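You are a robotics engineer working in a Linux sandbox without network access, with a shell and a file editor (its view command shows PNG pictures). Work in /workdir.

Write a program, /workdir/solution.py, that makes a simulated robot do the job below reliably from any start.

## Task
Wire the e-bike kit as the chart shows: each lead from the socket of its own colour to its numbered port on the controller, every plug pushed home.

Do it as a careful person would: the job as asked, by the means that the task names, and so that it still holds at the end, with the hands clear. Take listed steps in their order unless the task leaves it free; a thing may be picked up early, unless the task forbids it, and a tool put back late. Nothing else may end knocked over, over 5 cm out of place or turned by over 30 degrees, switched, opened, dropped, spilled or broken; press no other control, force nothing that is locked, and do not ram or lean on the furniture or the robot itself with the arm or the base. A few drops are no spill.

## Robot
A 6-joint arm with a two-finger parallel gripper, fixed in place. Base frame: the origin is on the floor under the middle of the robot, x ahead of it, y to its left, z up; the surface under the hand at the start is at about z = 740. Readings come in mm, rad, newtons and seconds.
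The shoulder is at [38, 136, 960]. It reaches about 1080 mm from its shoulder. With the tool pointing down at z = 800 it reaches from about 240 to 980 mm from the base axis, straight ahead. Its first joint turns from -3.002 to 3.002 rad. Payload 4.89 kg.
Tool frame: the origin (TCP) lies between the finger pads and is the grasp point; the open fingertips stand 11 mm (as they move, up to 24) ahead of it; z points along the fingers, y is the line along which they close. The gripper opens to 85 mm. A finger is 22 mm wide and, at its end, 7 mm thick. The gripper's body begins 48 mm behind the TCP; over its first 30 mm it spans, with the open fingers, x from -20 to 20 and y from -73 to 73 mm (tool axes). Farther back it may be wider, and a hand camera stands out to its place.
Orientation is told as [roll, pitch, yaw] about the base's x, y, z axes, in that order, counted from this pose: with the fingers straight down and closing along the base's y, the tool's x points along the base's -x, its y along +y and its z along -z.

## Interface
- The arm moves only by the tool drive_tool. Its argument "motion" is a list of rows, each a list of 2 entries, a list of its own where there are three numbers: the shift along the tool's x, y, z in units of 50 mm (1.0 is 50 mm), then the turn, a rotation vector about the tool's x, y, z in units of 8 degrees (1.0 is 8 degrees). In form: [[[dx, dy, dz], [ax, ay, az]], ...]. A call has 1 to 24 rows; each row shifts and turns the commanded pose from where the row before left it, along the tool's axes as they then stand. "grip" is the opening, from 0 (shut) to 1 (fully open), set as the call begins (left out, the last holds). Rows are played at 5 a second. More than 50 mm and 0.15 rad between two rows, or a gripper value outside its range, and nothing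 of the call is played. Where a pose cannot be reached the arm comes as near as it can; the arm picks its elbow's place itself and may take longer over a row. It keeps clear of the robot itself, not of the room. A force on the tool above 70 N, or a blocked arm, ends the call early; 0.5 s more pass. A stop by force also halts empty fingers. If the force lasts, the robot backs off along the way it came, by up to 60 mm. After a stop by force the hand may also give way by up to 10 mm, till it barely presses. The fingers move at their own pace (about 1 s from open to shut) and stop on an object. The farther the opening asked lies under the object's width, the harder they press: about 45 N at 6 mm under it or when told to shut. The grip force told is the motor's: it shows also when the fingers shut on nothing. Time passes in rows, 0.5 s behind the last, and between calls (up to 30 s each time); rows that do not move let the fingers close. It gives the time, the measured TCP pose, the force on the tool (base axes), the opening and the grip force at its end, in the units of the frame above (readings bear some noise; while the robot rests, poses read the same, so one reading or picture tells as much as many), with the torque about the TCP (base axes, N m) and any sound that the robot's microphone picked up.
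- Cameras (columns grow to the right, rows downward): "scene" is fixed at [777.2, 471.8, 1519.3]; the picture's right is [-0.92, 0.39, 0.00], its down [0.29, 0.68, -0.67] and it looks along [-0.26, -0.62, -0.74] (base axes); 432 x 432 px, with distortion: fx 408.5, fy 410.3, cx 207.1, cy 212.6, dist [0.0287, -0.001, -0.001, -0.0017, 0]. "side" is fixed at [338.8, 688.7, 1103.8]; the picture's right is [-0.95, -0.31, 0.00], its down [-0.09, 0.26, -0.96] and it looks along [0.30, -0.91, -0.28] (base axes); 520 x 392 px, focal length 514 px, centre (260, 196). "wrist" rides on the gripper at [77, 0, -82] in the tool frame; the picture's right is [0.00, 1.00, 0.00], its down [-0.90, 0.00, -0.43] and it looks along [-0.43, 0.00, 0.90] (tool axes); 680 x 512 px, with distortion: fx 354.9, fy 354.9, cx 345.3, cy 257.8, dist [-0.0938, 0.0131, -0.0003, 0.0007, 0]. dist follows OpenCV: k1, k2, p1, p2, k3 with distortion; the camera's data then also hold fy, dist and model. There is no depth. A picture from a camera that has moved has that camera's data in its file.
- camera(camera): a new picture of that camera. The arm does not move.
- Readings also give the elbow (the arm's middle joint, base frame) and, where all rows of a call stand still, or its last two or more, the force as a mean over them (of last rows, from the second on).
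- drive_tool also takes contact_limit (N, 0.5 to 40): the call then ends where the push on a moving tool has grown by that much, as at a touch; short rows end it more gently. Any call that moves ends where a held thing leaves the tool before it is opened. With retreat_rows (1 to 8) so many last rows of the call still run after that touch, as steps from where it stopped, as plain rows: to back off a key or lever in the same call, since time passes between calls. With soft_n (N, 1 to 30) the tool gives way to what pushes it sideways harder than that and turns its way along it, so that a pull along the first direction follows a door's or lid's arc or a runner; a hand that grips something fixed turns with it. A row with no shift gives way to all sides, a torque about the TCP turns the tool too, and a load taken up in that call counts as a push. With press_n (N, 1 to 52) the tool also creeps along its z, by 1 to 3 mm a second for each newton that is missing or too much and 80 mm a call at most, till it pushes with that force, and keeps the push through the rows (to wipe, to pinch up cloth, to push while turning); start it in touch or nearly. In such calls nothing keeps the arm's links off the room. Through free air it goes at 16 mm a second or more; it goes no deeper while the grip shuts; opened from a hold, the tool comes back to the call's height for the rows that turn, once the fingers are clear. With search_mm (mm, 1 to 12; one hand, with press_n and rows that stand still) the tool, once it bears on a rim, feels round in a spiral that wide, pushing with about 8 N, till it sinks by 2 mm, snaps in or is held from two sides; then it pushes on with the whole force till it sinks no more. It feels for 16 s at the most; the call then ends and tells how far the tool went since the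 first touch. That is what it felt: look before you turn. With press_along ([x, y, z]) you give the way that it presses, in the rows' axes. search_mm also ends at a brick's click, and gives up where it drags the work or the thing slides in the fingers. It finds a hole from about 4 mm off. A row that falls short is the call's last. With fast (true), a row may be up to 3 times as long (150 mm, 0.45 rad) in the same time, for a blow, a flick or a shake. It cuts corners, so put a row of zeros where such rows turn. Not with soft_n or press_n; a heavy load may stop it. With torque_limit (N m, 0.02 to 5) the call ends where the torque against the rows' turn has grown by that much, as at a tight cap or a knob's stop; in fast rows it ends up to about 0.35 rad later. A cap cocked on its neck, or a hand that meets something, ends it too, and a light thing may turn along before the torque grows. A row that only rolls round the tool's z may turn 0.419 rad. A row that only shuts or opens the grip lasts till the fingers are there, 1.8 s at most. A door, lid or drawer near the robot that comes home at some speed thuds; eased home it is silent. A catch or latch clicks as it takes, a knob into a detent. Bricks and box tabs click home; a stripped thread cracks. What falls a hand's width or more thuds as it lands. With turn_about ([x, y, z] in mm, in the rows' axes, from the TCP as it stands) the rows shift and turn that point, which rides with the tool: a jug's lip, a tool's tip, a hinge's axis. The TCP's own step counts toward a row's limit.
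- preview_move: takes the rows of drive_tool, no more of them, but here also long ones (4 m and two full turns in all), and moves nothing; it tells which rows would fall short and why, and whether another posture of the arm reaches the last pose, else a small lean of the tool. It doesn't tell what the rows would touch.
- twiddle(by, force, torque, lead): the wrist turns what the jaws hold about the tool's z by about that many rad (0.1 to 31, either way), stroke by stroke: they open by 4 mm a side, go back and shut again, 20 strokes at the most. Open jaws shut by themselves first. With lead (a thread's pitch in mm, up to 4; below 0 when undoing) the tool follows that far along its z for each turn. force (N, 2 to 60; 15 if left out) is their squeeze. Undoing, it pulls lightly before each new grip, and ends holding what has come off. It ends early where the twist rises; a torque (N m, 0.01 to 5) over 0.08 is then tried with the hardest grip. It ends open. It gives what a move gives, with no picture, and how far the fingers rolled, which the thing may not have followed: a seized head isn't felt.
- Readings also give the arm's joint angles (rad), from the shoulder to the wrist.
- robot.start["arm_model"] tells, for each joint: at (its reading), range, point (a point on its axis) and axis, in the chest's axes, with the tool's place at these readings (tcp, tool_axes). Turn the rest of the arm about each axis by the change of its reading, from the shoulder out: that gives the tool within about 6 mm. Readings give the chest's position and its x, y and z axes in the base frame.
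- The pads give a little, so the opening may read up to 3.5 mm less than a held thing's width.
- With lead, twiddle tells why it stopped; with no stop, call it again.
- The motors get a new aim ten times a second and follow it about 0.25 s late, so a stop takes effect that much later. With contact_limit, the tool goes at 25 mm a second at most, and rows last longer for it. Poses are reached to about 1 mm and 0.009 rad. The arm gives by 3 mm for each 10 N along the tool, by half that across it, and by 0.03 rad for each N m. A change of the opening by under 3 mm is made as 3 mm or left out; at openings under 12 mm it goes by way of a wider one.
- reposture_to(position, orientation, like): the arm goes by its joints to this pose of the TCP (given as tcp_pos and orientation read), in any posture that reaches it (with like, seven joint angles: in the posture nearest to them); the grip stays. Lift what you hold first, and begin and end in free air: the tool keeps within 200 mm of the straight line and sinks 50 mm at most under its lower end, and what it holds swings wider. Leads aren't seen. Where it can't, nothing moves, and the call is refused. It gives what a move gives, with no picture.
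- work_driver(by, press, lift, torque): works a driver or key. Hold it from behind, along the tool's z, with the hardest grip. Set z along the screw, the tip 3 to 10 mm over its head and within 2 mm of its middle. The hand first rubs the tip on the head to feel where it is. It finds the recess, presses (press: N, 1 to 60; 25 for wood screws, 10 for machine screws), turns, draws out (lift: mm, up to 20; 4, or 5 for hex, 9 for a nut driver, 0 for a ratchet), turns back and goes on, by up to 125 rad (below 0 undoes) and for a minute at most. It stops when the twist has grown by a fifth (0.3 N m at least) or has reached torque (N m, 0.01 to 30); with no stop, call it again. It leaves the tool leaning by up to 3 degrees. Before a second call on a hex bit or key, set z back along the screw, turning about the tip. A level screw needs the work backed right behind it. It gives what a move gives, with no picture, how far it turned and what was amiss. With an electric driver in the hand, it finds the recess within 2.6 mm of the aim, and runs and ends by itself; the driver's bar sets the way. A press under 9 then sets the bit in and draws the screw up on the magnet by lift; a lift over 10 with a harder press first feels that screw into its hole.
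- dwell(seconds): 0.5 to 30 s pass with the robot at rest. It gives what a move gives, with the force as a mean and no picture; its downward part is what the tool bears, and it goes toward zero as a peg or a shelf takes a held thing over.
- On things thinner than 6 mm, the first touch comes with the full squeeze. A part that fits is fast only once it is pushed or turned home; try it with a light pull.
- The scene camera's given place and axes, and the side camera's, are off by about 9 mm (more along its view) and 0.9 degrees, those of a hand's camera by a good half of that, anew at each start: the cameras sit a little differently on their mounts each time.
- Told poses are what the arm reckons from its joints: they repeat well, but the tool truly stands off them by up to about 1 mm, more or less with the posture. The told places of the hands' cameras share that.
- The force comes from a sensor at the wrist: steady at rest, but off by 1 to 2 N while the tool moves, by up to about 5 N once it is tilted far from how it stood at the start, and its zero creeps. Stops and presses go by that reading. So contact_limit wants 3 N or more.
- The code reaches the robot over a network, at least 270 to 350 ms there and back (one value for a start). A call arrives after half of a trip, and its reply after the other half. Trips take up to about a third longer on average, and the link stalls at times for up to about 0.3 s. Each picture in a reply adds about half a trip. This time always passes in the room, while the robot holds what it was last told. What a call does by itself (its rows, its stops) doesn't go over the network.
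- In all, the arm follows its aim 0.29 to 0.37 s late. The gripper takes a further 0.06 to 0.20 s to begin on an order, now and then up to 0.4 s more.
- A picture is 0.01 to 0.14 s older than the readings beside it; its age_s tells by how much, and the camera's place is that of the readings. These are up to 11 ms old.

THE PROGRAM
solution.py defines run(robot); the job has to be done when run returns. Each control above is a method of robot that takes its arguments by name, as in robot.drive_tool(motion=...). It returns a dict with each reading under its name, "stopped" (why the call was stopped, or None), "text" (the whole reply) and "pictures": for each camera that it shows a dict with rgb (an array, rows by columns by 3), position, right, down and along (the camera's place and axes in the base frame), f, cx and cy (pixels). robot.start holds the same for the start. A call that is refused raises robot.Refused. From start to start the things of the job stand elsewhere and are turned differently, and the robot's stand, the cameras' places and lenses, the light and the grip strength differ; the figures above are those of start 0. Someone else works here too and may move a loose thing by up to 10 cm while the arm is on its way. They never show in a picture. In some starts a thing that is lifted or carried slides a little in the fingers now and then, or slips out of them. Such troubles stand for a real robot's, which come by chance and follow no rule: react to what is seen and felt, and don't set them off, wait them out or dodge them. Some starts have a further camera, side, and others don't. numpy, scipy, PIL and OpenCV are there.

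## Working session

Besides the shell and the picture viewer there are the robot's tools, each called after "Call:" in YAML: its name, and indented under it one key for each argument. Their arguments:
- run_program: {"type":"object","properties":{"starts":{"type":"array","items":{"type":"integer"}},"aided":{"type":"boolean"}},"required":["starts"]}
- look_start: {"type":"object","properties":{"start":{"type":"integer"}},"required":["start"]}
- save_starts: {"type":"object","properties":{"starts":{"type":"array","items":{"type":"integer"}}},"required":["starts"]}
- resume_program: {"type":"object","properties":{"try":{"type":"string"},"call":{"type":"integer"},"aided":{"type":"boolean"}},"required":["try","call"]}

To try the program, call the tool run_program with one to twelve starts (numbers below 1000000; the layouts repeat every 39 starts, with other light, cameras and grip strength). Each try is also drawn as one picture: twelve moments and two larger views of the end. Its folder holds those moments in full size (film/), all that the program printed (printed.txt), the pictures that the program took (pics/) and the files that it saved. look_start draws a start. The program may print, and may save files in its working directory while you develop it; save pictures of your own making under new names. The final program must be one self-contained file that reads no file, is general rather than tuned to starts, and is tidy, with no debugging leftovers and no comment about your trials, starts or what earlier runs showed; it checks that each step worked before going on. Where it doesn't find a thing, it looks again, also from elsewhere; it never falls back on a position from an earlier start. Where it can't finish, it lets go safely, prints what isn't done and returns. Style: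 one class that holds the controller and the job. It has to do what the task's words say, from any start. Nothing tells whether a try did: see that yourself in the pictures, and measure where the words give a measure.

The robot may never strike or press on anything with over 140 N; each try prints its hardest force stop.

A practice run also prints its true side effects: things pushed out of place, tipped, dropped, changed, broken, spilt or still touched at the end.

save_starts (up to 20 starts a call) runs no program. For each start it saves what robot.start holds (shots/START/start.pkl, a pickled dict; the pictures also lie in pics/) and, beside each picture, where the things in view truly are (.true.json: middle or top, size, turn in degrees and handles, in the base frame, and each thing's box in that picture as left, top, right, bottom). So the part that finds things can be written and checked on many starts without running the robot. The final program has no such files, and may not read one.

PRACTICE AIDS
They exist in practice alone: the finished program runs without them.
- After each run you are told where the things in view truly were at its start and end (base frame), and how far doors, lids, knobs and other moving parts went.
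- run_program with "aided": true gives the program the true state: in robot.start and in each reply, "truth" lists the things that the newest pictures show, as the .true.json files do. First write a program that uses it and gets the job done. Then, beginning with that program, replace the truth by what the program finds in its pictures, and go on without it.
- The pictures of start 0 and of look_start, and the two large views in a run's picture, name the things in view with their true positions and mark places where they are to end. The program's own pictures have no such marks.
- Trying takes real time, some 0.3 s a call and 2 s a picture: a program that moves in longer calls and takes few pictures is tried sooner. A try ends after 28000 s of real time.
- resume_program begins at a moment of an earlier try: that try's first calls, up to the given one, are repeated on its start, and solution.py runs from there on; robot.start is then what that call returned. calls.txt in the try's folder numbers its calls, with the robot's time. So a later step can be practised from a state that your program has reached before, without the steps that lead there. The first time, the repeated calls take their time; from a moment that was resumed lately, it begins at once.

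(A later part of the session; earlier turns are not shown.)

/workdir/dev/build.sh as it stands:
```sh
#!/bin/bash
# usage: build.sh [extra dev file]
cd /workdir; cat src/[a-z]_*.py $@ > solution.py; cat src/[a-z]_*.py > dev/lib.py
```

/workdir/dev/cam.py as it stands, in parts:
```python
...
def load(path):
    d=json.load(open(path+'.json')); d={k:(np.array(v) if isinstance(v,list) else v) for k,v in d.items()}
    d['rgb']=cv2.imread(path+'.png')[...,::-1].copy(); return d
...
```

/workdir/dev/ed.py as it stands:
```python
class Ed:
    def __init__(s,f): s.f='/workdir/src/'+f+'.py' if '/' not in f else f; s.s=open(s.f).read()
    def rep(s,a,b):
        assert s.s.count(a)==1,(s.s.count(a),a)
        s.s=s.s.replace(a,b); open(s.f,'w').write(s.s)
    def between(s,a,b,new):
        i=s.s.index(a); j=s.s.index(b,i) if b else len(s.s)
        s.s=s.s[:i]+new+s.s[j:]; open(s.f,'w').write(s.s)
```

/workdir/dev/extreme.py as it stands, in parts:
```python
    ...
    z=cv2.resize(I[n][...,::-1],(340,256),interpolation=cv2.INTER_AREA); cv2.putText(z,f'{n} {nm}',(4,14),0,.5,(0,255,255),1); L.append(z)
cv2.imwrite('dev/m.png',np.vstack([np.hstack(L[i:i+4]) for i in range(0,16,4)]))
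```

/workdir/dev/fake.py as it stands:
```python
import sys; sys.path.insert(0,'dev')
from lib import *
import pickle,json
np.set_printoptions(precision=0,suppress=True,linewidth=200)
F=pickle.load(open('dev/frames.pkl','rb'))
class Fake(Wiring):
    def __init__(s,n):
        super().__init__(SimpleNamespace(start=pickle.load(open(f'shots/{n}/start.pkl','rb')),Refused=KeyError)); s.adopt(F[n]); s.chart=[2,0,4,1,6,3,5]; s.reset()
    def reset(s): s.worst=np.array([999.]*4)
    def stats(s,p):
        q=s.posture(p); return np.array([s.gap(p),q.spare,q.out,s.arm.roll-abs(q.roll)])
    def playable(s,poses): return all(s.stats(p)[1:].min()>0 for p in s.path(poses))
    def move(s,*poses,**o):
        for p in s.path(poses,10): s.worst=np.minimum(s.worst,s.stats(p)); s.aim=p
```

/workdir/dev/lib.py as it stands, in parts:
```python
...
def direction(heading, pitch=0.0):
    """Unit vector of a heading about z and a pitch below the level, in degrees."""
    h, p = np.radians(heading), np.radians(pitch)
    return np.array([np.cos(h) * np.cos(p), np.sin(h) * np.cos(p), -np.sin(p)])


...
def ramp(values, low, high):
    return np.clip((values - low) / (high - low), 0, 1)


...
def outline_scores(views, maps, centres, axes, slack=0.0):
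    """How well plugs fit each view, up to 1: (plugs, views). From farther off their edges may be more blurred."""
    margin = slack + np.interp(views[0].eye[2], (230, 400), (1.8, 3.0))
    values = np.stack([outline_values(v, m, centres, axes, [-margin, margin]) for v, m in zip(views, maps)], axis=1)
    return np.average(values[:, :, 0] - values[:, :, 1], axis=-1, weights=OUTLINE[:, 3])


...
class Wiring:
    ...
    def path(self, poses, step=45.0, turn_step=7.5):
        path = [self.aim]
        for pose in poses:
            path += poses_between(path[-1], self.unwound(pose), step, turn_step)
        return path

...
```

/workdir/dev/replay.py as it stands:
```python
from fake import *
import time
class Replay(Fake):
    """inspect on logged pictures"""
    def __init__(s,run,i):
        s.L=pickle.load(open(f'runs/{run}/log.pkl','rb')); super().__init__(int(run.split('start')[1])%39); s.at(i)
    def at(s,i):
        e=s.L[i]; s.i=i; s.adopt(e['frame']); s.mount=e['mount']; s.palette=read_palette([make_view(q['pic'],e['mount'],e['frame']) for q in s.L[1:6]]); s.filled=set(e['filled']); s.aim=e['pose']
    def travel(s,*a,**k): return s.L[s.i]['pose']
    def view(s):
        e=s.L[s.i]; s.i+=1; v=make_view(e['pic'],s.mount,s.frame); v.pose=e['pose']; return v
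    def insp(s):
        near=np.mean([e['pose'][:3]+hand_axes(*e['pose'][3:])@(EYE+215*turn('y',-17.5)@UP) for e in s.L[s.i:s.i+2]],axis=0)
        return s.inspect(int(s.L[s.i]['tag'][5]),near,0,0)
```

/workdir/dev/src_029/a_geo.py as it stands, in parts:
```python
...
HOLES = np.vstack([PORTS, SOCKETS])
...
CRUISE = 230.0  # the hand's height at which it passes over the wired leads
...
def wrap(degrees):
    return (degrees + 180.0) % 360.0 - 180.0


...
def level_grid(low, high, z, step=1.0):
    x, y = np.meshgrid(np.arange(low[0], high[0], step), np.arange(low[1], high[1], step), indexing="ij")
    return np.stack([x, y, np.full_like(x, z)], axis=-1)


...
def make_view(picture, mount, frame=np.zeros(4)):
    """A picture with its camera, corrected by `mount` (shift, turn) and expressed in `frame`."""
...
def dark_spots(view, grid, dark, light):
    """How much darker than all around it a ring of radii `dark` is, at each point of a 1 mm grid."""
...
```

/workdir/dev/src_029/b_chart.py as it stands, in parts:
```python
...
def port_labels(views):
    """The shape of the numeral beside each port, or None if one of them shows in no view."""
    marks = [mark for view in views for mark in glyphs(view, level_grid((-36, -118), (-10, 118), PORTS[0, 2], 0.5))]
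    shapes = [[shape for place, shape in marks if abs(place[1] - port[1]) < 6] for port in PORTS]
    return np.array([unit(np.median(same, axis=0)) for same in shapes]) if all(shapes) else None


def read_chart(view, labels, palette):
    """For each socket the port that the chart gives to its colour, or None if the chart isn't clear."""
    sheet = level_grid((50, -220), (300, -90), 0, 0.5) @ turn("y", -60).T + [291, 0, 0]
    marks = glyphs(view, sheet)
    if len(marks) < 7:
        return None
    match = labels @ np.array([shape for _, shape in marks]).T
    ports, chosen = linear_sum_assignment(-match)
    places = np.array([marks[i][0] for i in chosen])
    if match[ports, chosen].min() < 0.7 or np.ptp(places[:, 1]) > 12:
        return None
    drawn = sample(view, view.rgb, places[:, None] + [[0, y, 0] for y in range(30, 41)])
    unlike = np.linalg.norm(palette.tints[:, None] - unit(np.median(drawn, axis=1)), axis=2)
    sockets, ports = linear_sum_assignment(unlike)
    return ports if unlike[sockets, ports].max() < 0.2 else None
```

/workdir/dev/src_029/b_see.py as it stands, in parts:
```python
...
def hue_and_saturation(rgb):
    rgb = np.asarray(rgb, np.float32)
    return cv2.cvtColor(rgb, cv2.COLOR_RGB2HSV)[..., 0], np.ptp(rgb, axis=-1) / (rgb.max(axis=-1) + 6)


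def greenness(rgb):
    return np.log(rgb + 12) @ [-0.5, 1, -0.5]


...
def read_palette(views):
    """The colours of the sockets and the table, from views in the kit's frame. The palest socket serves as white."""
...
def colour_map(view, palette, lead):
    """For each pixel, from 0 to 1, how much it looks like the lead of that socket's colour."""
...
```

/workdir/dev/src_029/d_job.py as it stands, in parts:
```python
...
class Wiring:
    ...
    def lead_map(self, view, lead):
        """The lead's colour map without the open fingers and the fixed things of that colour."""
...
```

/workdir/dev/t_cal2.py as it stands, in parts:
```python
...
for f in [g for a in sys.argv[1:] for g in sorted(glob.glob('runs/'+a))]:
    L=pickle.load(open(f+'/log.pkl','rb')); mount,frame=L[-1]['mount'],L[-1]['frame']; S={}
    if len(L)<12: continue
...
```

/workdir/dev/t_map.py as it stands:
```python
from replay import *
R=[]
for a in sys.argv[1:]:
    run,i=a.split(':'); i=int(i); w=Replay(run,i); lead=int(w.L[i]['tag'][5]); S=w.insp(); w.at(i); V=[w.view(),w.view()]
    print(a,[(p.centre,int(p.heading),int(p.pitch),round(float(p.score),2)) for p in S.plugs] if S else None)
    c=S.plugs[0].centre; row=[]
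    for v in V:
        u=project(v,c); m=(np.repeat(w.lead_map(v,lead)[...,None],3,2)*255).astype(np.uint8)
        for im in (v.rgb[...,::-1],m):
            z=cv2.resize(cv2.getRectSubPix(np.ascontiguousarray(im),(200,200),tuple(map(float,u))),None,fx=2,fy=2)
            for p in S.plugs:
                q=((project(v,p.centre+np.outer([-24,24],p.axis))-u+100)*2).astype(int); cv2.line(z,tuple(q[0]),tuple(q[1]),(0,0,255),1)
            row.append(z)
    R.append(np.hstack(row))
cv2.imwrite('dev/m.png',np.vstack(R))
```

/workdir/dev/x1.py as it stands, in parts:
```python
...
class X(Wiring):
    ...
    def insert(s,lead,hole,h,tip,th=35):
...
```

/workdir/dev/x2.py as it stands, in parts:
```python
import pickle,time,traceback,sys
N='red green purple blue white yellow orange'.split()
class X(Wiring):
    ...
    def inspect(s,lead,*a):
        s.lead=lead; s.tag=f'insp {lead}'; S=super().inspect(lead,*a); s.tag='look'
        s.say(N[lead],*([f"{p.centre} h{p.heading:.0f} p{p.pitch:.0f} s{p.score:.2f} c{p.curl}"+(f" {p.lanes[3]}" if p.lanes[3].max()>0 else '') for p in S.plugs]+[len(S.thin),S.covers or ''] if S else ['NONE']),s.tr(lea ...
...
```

```bash
cd /workdir && cat > dev/t_m2.py <<'E'
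from replay import *
np.set_printoptions(precision=2)
R=[]
for a in sys.argv[1:]:
    run,ii,lead=a.split(':'); lead=int(lead); w=Replay(run,9); print(w.L[9]['pal'])
    for i in map(int,ii.split(',')):
        w.at(i); v=w.view(); m=w.lead_map(v,lead)
        R.append(cv2.resize(np.vstack([v.rgb[...,::-1],(np.repeat(m[...,None],3,2)*255).astype(np.uint8)]),None,fx=.7,fy=.7,interpolation=cv2.INTER_AREA))
cv2.imwrite('dev/m.png',np.hstack(R))
E
python3 dev/t_m2.py 029_start3528:41,42,44:5; grep 'orange\|white \[' runs/029_start3528/printed.txt | head -4 | cut -c1-150
```

```text
namespace(pale=4, white=array([1.  , 0.91, 0.8 ], dtype=float32), tints=array([[0.88, 0.35, 0.3 ],
       [0.43, 0.82, 0.38],
       [0.63, 0.35, 0.69],
       [0.33, 0.49, 0.81],
       [0.63, 0.58, 0.51],
       [0.81, 0.59, 0.06],
       [0.93, 0.36, 0.09]], dtype=float32), hue=array([  1.46, 124.74, 271.46, 221.69,   0.  ,  46.62,  20.85], dtype=float32), saturation=array([0.56, 0.5 , 0.53, 0.65, 0.  , 0.88, 0.85], dtype=float32), table=np.float64(0.10372591018676758))
[556 p37] white [255.4 252.5   5.5] h-129 p-0 s0.93 c-1 [224.  277.5   5.5] h-129 p-0 s0.86 c1 23  [([224, 277, 5], 90), ([255, 252, 5], 90)]
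[619 p40] white [-119.8  -33.4   12.3] h-163 p25 s0.90 c1 7  [([-120, -34, 11], 65), ([0, -96, 59], 1)]
```

View /workdir/dev/m.png

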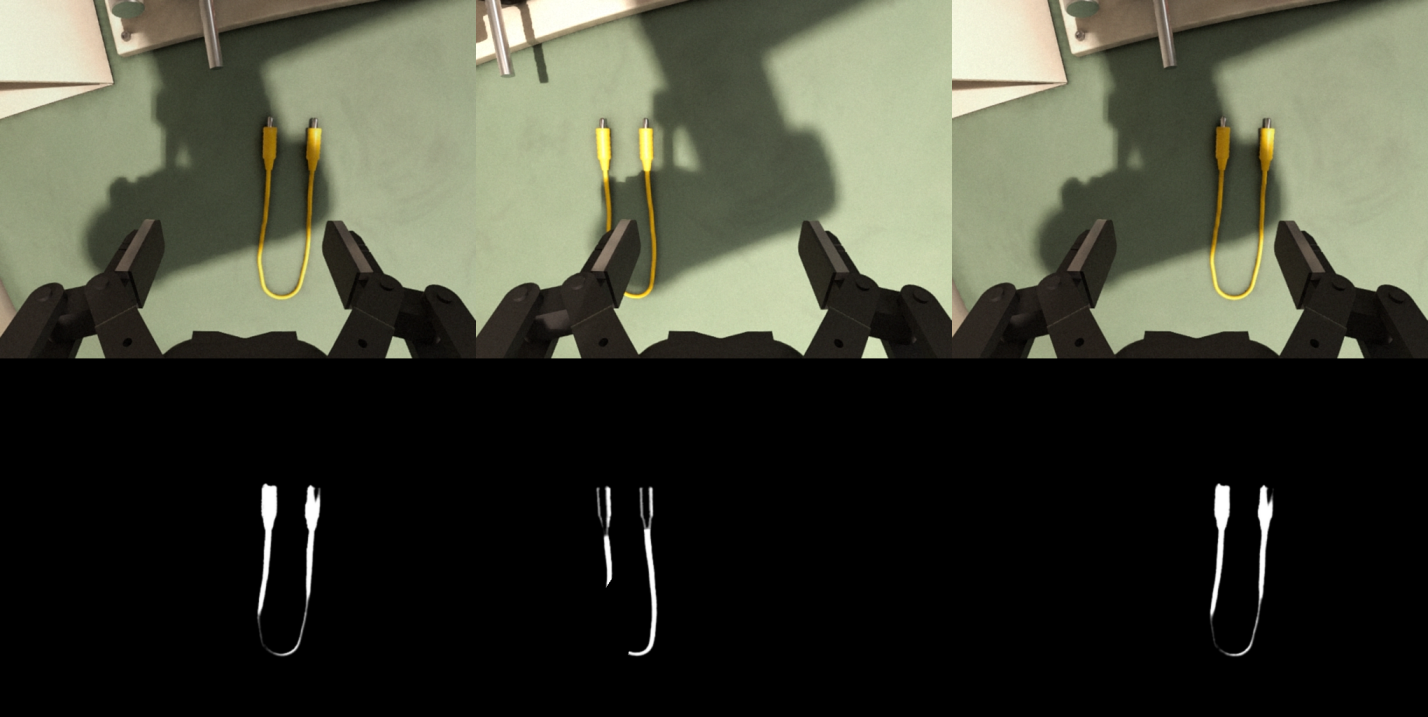

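```bash
cd /workdir && cp dev/lib.py dev/lib_old.py && python3 - <<'E'
import sys; sys.path.insert(0,'dev')
from ed import Ed
e=Ed('b_see')
e.rep("cv2.GaussianBlur((view.rgb / palette.white).astype(np.float32), (0, 0), 0.6)","cv2.GaussianBlur(np.minimum(view.rgb / palette.white, 255).astype(np.float32), (0, 0), 0.6)")
e.rep('''        likeness = (off > below) * (off < above) * ramp(saturation / palette.saturation[lead], 0.45, 0.72)
''','''        washed_out = max(palette.saturation[lead] - 0.42, 0) * ramp(rgb.max(axis=2), 215, 255)
        likeness = (off > below) * (off < above) * ramp(saturation / (palette.saturation[lead] - washed_out), 0.45, 0.72)
''')
E
dev/build.sh dev/x2.py
cat > dev/t_gain.py <<'E'
# scores of the logged best plug under changed exposure: old map / new map
from replay import *
import glob,lib,lib_old,re
N='red green purple blue white yellow orange'.split(); gain,blur=map(float,sys.argv[1:3]); new=lib.colour_map
for f in [g for a in sys.argv[3:] for g in sorted(glob.glob('runs/'+a))]:
    w=Replay(f[5:],9)
    for e in w.L:
        x=e['pic']['rgb']*gain; e['pic']['rgb']=np.clip(cv2.GaussianBlur(x,(0,0),blur) if blur else x,0,255).astype(np.uint8)
    R={}
    for l in open(f+'/printed.txt'):
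        m=re.match(r'\[\d+ p(\d+)\] (\w+) \[(.*?)\] h(\S+) p(\S+)',l)
        if m and m[2] in N:
            i=int(m[1])-2; lead=N.index(m[2]); c=np.array(m[3].split(),float); ax=direction(float(m[4]),float(m[5])); w.at(i); V=[w.view(),w.view()]; s=[]
            for cm in (lib_old.colour_map,new):
                lib.colour_map=cm; s.append(outline_scores(V,[w.lead_map(v,lead) for v in V],c[None],ax[None]).min())
            R.setdefault(m[2][0],[]).append((*s,i))
    print(f[5:].ljust(16),' '.join('%s %2.0f/%2.0f@%d'%(k,100*min(v)[0],100*min(q[1] for q in v),min(v,key=lambda q:q[1])[2]) for k,v in R.items()))
E
python3 dev/t_gain.py 1 0 029_start3528 028_start100008 028_start100033 029_start100080 029_start100097; echo; python3 dev/t_gain.py 1.25 0 029_start3528 028_start100008 028_start100033 029_start100080 029_start100097; echo; python3 dev/t_gain.py 0.7 0.8 028_start100063 028_start100025 029_start100032 028_start100035 028_start100030 028_start100079; python3 dev/t_map.py 029_start3528:41
```

```text
029_start3528    r 99/99@14 g 86/86@17 p 99/99@23 b 97/97@32 w 87/84@38
028_start100008  r 96/96@9 g 84/84@18 p 98/98@24 b 97/97@27 w 72/72@33 y 93/93@39 o 84/84@50
028_start100033  r 100/100@12 g 94/94@18 p 78/78@24 b 99/99@27 w 90/90@33 y 96/99@39 o 99/99@45
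029_start100080  r 100/100@14 g 96/96@17 p 83/83@23 b 98/98@34 w 78/78@37 y 96/96@45 o 98/99@54
029_start100097  r 99/99@15 g 94/94@27 p 99/99@33 b 99/99@41 w 77/77@52 y 87/87@55 o 99/99@63

029_start3528    r 99/99@11 g 86/86@17 p 99/99@23 b 98/98@32 w 87/58@38
028_start100008  r 94/94@9 g 84/84@18 p 98/98@24 b 97/97@27 w 74/65@33 y 92/92@39 o 19/19@64
028_start100033  r 99/99@12 g 94/94@18 p 78/78@24 b 99/99@27 w 88/79@36 y 84/99@39 o 52/53@48
029_start100080  r 100/100@14 g 95/95@17 p 83/83@23 b 98/98@34 w 79/79@37 y 95/95@45 o 93/94@51
029_start100097  r 96/100@11 g 93/93@27 p 98/98@33 b 99/99@41 w 77/77@52 y 86/86@55 o 89/89@63

028_start100063  r 100/100@9 g 93/93@15 p 96/96@21 b 99/99@32 w 80/80@35 y 94/94@41 o 98/98@47
028_start100025  r 99/99@16 o 93/93@49 g 86/86@22 p 100/100@28 b 96/96@31 w 79/79@37 y 96/96@46
029_start100032  r 99/99@14 g 89/89@20 p 99/99@23 b 98/98@29 w 75/75@35 y 97/97@41 o 93/93@50
028_start100035  r 98/98@12 g 81/81@15 p 99/99@21 b 94/94@27 w 80/80@33 y 96/96@39 o 94/94@45
028_start100030  r 99/99@12 g 97/97@18 p 97/97@21 b 98/98@29 w 83/83@35 y 99/99@41 o 94/94@49
028_start100079  r 99/99@9 o 86/86@55 g 78/78@22 p 92/92@27 b 99/99@33 w 74/74@39 y 93/93@47
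029_start3528:41 NoneTraceback (most recent call last):
  File "/workdir/dev/t_map.py", line 6, in <module>
    c=S.plugs[0].centre; row=[]
      ^^^^^^^
AttributeError: 'NoneType' object has no attribute 'plugs'
```

```bash
cd /workdir && cat > dev/t_px.py <<'E'
from replay import *
np.set_printoptions(precision=2)
w=Replay('029_start3528',42); v=w.view(); print(v.rgb[205,170:194:2].T)
r=np.minimum(v.rgb/w.palette.white,255); h,s=hue_and_saturation(r); print(h[205,170:194:2].round(),s[205,170:194:2]); print(w.palette.white,w.palette.hue,w.palette.saturation)
for i in (9,10,43,46): 
    w.at(i); v=w.view(); m=colour_map(v,w.palette,6)>.3; k=m&(v.rgb[...,0]>250); print(i,k.sum(),np.percentile(v.rgb[k],[50,90,99],axis=0).tolist() if k.any() else '')
E
python3 dev/t_px.py; python3 dev/t_m2.py 029_start3528:42:5 029_start3528:38:4 029_start3528:46:6 >/dev/null
```

```text
[[167 211 255 255 254 255 255 254 255 255 239 112]
 [169 193 236 251 253 255 255 255 250 234 198  94]
 [128 103  87 104 137 191 181 128  92  65  52  35]]
[149.  68.  60.  60.  61.   0.  60.  61.  60.  60.  55.  56.] [0.13 0.34 0.51 0.42 0.24 0.   0.   0.29 0.48 0.63 0.68 0.53]
[1.   0.87 0.71] [358.51 130.62 264.29 223.06   0.    46.46  21.15] [0.53 0.61 0.56 0.68 0.   0.87 0.85]
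9 87 [[255.0, 137.0, 55.0], [255.0, 140.0, 60.0], [255.0, 141.28, 65.0]]
10 4 [[252.5, 160.0, 95.0], [253.7, 160.7, 97.1], [253.97, 160.97, 97.91]]
43 0 
46 0 
```

View /workdir/dev/m.png

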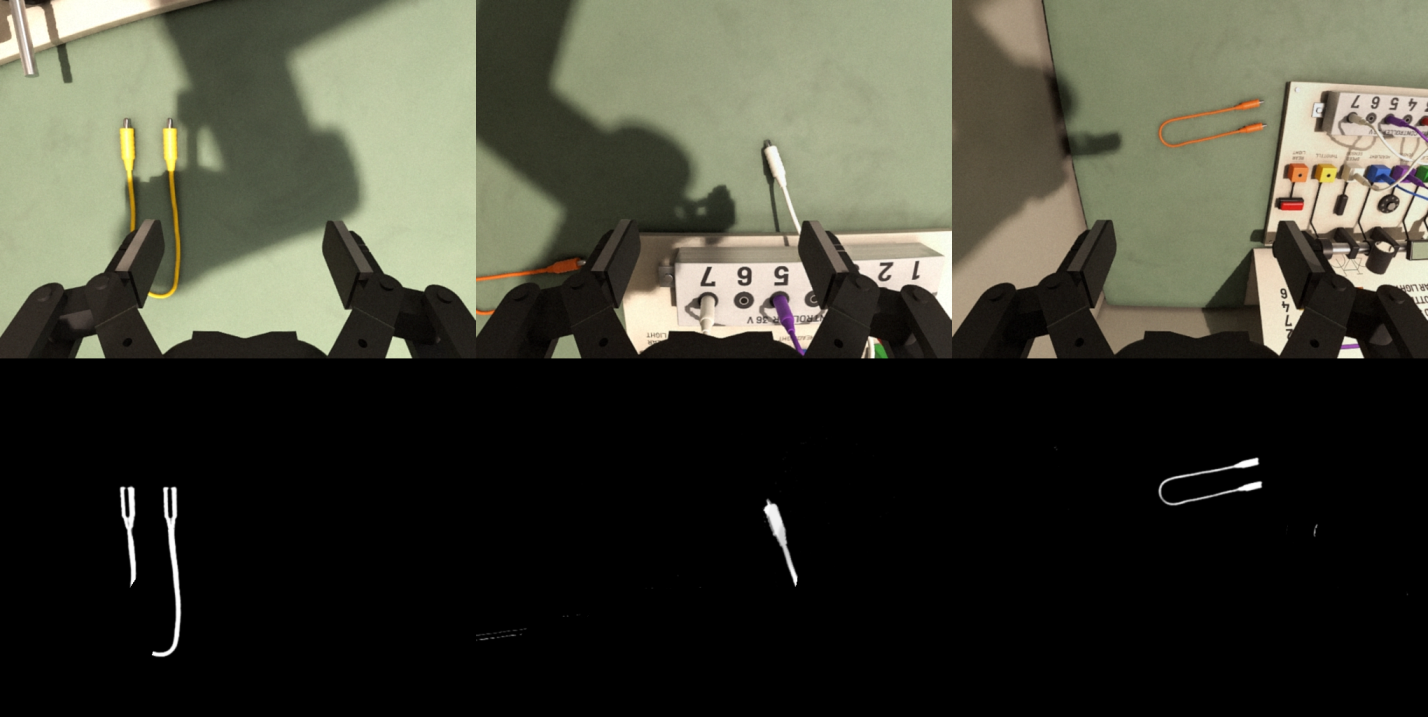

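```bash
cd /workdir && python3 - <<'E'
import sys; sys.path.insert(0,'dev')
from ed import Ed
e=Ed('b_see')
e.between('def colour_map(','# ---------------------------------------------------------------- plugs','''def disc(size):
    return cv2.getStructuringElement(cv2.MORPH_ELLIPSE, (size, size))


def colour_map(view, palette, lead):
    """For each pixel, from 0 to 1, how much it looks like the lead of that socket's colour."""
    rgb = cv2.GaussianBlur((view.rgb / palette.white).astype(np.float32), (0, 0), 0.6)
    hue, saturation = hue_and_saturation(np.minimum(rgb, 255))
    if lead == palette.pale:
        relief = cv2.morphologyEx(np.log(rgb[..., 2] + 12), cv2.MORPH_TOPHAT, disc(55))
        colourless = ramp(greenness(rgb) / palette.table, 0.7, 0.4) * ramp(saturation, 0.4, 0.3)
        likeness = colourless * (0.5 + 0.5 * ramp(relief, 0.15, 0.45))
    else:
        rivals = np.r_[wrap(np.delete(palette.hue, [lead, palette.pale]) - palette.hue[lead]), -60, 60]
        off = wrap(hue - palette.hue[lead])
        nearest = (off > rivals[rivals < 0].max() / 2) & (off < rivals[rivals > 0].min() / 2)
        # Glare washes a colour out, and leaves a stripe without any along a lead's top.
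        glare = ramp(rgb.max(axis=2), 215, 250)
        full = palette.saturation[lead] - glare * max(palette.saturation[lead] - 0.42, 0)
        likeness = nearest * ramp(saturation / full, 0.45, 0.72)
        likeness = np.maximum(likeness, glare * cv2.morphologyEx(likeness, cv2.MORPH_CLOSE, disc(15)))
    return cv2.GaussianBlur(likeness.astype(np.float32), (0, 0), 0.7)


''')
e=Ed('d_job')
e.rep('''            sight = self.inspect(lead, near, heading, CRUISE)
            if sight:
''','''            sight = self.inspect(lead, near, heading, CRUISE)
            if sight:
''')
e.rep('''            if lead in self.seen:
                yield self.seen.pop(lead)

''','''            if lead in self.seen:
                place, heading = self.seen.pop(lead)
                yield place, heading + 110 * self.missed[lead]
                self.missed[lead] += 1

''')
e.rep('''        self.curl = [1] * 7 ''','''        self.missed = [0] * 7   # for each lead, how often a close look showed no plug; the next is from another side
        self.curl = [1] * 7 ''')
E
dev/build.sh dev/x2.py; python3 dev/t_gain.py 1 0 029_start3528 028_start100008; python3 dev/t_gain.py 1.25 0 029_start3528 028_start100008 028_start100033; python3 dev/t_map.py 029_start3528:41 028_start100008:64
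```

```text
029_start3528    r 99/99@14 g 86/86@17 p 99/99@23 b 97/97@32 w 87/87@38
028_start100008  r 96/96@9 g 84/84@18 p 98/98@24 b 97/97@27 w 72/72@33 y 93/93@39 o 84/84@50
029_start3528    r 99/99@14 g 86/86@17 p 99/100@23 b 98/96@32 w 87/87@38
028_start100008  r 94/94@9 g 84/84@18 p 98/98@24 b 97/97@27 w 74/74@33 y 92/92@39 o 19/64@56
028_start100033  r 99/99@12 g 94/94@18 p 78/78@24 b 99/99@27 w 88/88@33 y 84/99@39 o 52/99@45
029_start3528:41 [(array([133., 305.,   6.]), -103, 0, 0.97), (array([171., 295.,   6.]), -103, 0, 0.94)]
028_start100008:64 [(array([-207.,    9.,    6.]), 99, 0, 0.95), (array([-88.,  -7.,  11.]), 84, 24, 0.99)]
```

View /workdir/dev/m.png

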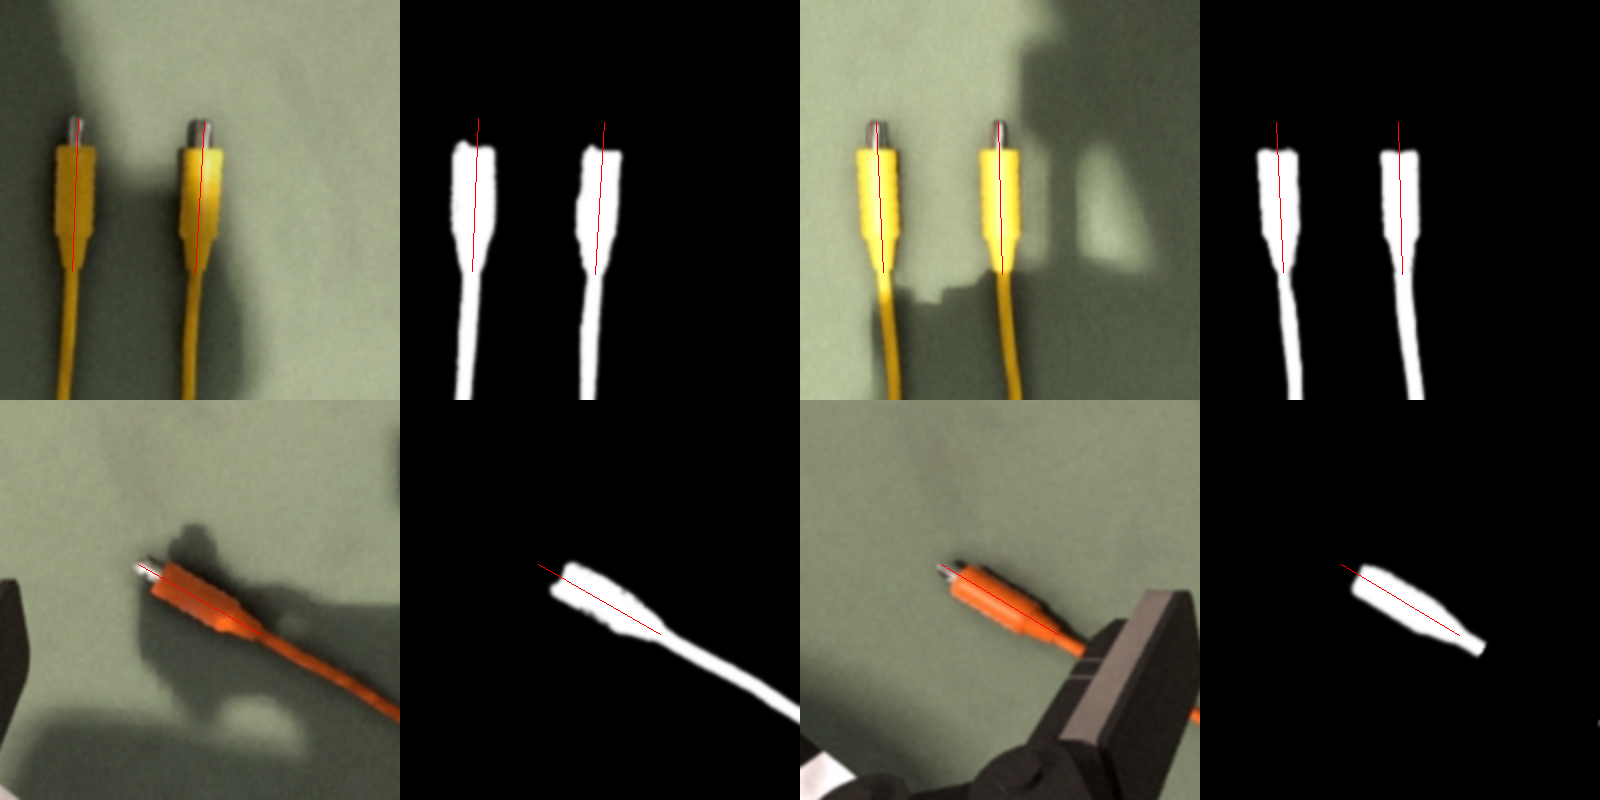

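```bash
cd /workdir && cat > dev/t_marg.py <<'E'
from fake import *
import glob,lib,inspect
np.set_printoptions(precision=2,suppress=True,linewidth=200)
src=inspect.getsource(lib.read_chart).replace('    if match[ports','    SC.append(round(float(match[ports, chosen].min()),2))\n    if match[ports').replace('    return ports if','    SC.append(round(float(unlike[sockets, ports].max()),2)); SC.append(list(ports)==[2,0,4,1,6,3,5])\n    return ports if'); lib.SC=[]; exec(src,vars(lib))
A={}
for f in [g for a in sys.argv[1:] for g in sorted(glob.glob('runs/'+a))]:
    L=pickle.load(open(f+'/log.pkl','rb'))
    if len(L)<12: continue
    n=max(i for i,e in enumerate(L[:14]) if e['pal'] is None)+1; mount,frame=L[-1]['mount'],L[-1]['frame']
    for gain,blur in ((1,0),(1.25,0),(.7,.8)):
        def V(e):
            x=e['pic']['rgb']*gain; return make_view(dict(e['pic'],rgb=np.clip(cv2.GaussianBlur(x,(0,0),blur) if blur else x,0,255).astype(np.uint8)),mount,frame)
        W=[V(e) for e in L[1:n]]; lab=port_labels(W); lib.SC.clear(); pal=read_palette(W)
        if lab is not None: lib.read_chart(V(L[n]),lab,pal)
        C=[V(e) for e in L if e['tag']=='check'][-3:]
        E=np.sort([[dark_spots(v,level_grid(h-8,h+9,h[2]),(0,2),(4,5))[7:10,7:10].max() for h in HOLES] for v in C],axis=0).max(axis=1) if C else [0,0,0]
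        if len(lib.SC)<3 or not lib.SC[2] or lib.SC[1]>.15: print(f,gain,lib.SC)
        else: A.setdefault(gain,[]).append([*lib.SC[:2],*E[1:],pal.table])
for g,a in A.items(): print(g,len(a),'min',np.min(a,axis=0),'max',np.max(a,axis=0))
E
python3 dev/t_marg.py '019_*' '022_*' '028_*' '029_*'
```

```text
runs/019_start91234 1.25 [0.97, 0.48, False]
runs/028_start100008 1 [0.97, 0.16, True]
runs/028_start100008 0.7 [0.98, 0.16, True]
runs/028_start100032 1 [0.97, 0.16, True]
runs/028_start100032 0.7 [0.98, 0.16, True]
runs/028_start100033 1.25 [0.98, 0.16, True]
runs/029_start3528 1 [0.96, 0.16, True]
runs/029_start3528 1.25 [0.97, 0.23, False]
runs/029_start3528 0.7 [0.96, 0.17, True]
1 40 min [0.95 0.05 0.   0.03 0.1 ] max [0.98 0.15 0.07 0.34 0.14]
1.25 40 min [0.95 0.05 0.   0.04 0.11] max [0.99 0.15 0.08 0.27 0.14]
0.7 40 min [0.94 0.05 0.   0.03 0.09] max [0.98 0.15 0.06 0.33 0.14]
```

```bash
cd /workdir && ls && wc -l src/* && cat src/b_chart.py && cat dev/t_marg.py && cat dev/build.sh
```

```text
dev
pics
runs
shots
solution.py
src
start0
  215 src/a_geo.py
   39 src/b_chart.py
  218 src/b_see.py
   55 src/c_arm.py
  620 src/d_job.py
 1147 total


# ---------------------------------------------------------------- the chart

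def glyphs(view, grid):
    """The dark marks of a numeral's size on a 0.5 mm grid, each as its place and its normalised shape."""
    grey = sample(view, view.rgb.max(axis=2), grid)
    ink = 1 - (grey + 1) / (cv2.morphologyEx(grey, cv2.MORPH_CLOSE, np.ones((21, 21), np.uint8)) + 1)
    found = []
    for rows, columns in ndimage.find_objects(ndimage.label(ink > 0.35)[0]):
        patch = ink[rows, columns]
        if 22 < patch.shape[0] < 48 and 8 < patch.shape[1] < 36:
            shape = cv2.GaussianBlur(cv2.resize(patch, (16, 24), interpolation=cv2.INTER_AREA), (0, 0), 0.8).ravel()
            found.append((grid[rows, columns].mean(axis=(0, 1)), unit(shape - shape.mean())))
    return found


def port_labels(views):
    """The shape of the numeral beside each port, or None if one of them shows in no view."""
    marks = [mark for view in views for mark in glyphs(view, level_grid((-36, -118), (-10, 118), PORTS[0, 2], 0.5))]
    shapes = [[shape for place, shape in marks if abs(place[1] - port[1]) < 6] for port in PORTS]
    return np.array([unit(np.median(same, axis=0)) for same in shapes]) if all(shapes) else None


def read_chart(view, labels, palette):
    """For each socket the port that the chart gives to its colour, or None if the chart isn't clear."""
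    sheet = level_grid((50, -220), (300, -90), 0, 0.5) @ turn("y", -60).T + [291, 0, 0]
    marks = glyphs(view, sheet)
    if len(marks) < 7:
        return None
    match = labels @ np.array([shape for _, shape in marks]).T
    ports, chosen = linear_sum_assignment(-match)
    places = np.array([marks[i][0] for i in chosen])
    if match[ports, chosen].min() < 0.7 or np.ptp(places[:, 1]) > 12:
        return None
    drawn = sample(view, view.rgb, places[:, None] + [[0, y, 0] for y in range(30, 41)])
    unlike = np.linalg.norm(palette.tints[:, None] - unit(np.median(drawn, axis=1)), axis=2)
    sockets, ports = linear_sum_assignment(unlike)
    return ports if unlike[sockets, ports].max() < 0.2 else None
from fake import *
import glob,lib,inspect
np.set_printoptions(precision=2,suppress=True,linewidth=200)
src=inspect.getsource(lib.read_chart).replace('    if match[ports','    SC.append(round(float(match[ports, chosen].min()),2))\n    if match[ports').replace('    return ports if','    SC.append(round(float(unlike[sockets, ports].max()),2)); SC.append(list(ports)==[2,0,4,1,6,3,5])\n    return ports if'); lib.SC=[]; exec(src,vars(lib))
A={}
for f in [g for a in sys.argv[1:] for g in sorted(glob.glob('runs/'+a))]:
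    L=pickle.load(open(f+'/log.pkl','rb'))
    if len(L)<12: continue
    n=max(i for i,e in enumerate(L[:14]) if e['pal'] is None)+1; mount,frame=L[-1]['mount'],L[-1]['frame']
    for gain,blur in ((1,0),(1.25,0),(.7,.8)):
        def V(e):
            x=e['pic']['rgb']*gain; return make_view(dict(e['pic'],rgb=np.clip(cv2.GaussianBlur(x,(0,0),blur) if blur else x,0,255).astype(np.uint8)),mount,frame)
        W=[V(e) for e in L[1:n]]; lab=port_labels(W); lib.SC.clear(); pal=read_palette(W)
        if lab is not None: lib.read_chart(V(L[n]),lab,pal)
        C=[V(e) for e in L if e['tag']=='check'][-3:]
        E=np.sort([[dark_spots(v,level_grid(h-8,h+9,h[2]),(0,2),(4,5))[7:10,7:10].max() for h in HOLES] for v in C],axis=0).max(axis=1) if C else [0,0,0]
        if len(lib.SC)<3 or not lib.SC[2] or lib.SC[1]>.15: print(f,gain,lib.SC)
        else: A.setdefault(gain,[]).append([*lib.SC[:2],*E[1:],pal.table])
for g,a in A.items(): print(g,len(a),'min',np.min(a,axis=0),'max',np.max(a,axis=0))
#!/bin/bash
# usage: build.sh [extra dev file]
cd /workdir; cat src/[a-z]_*.py $@ > solution.py; cat src/[a-z]_*.py > dev/lib.py
```

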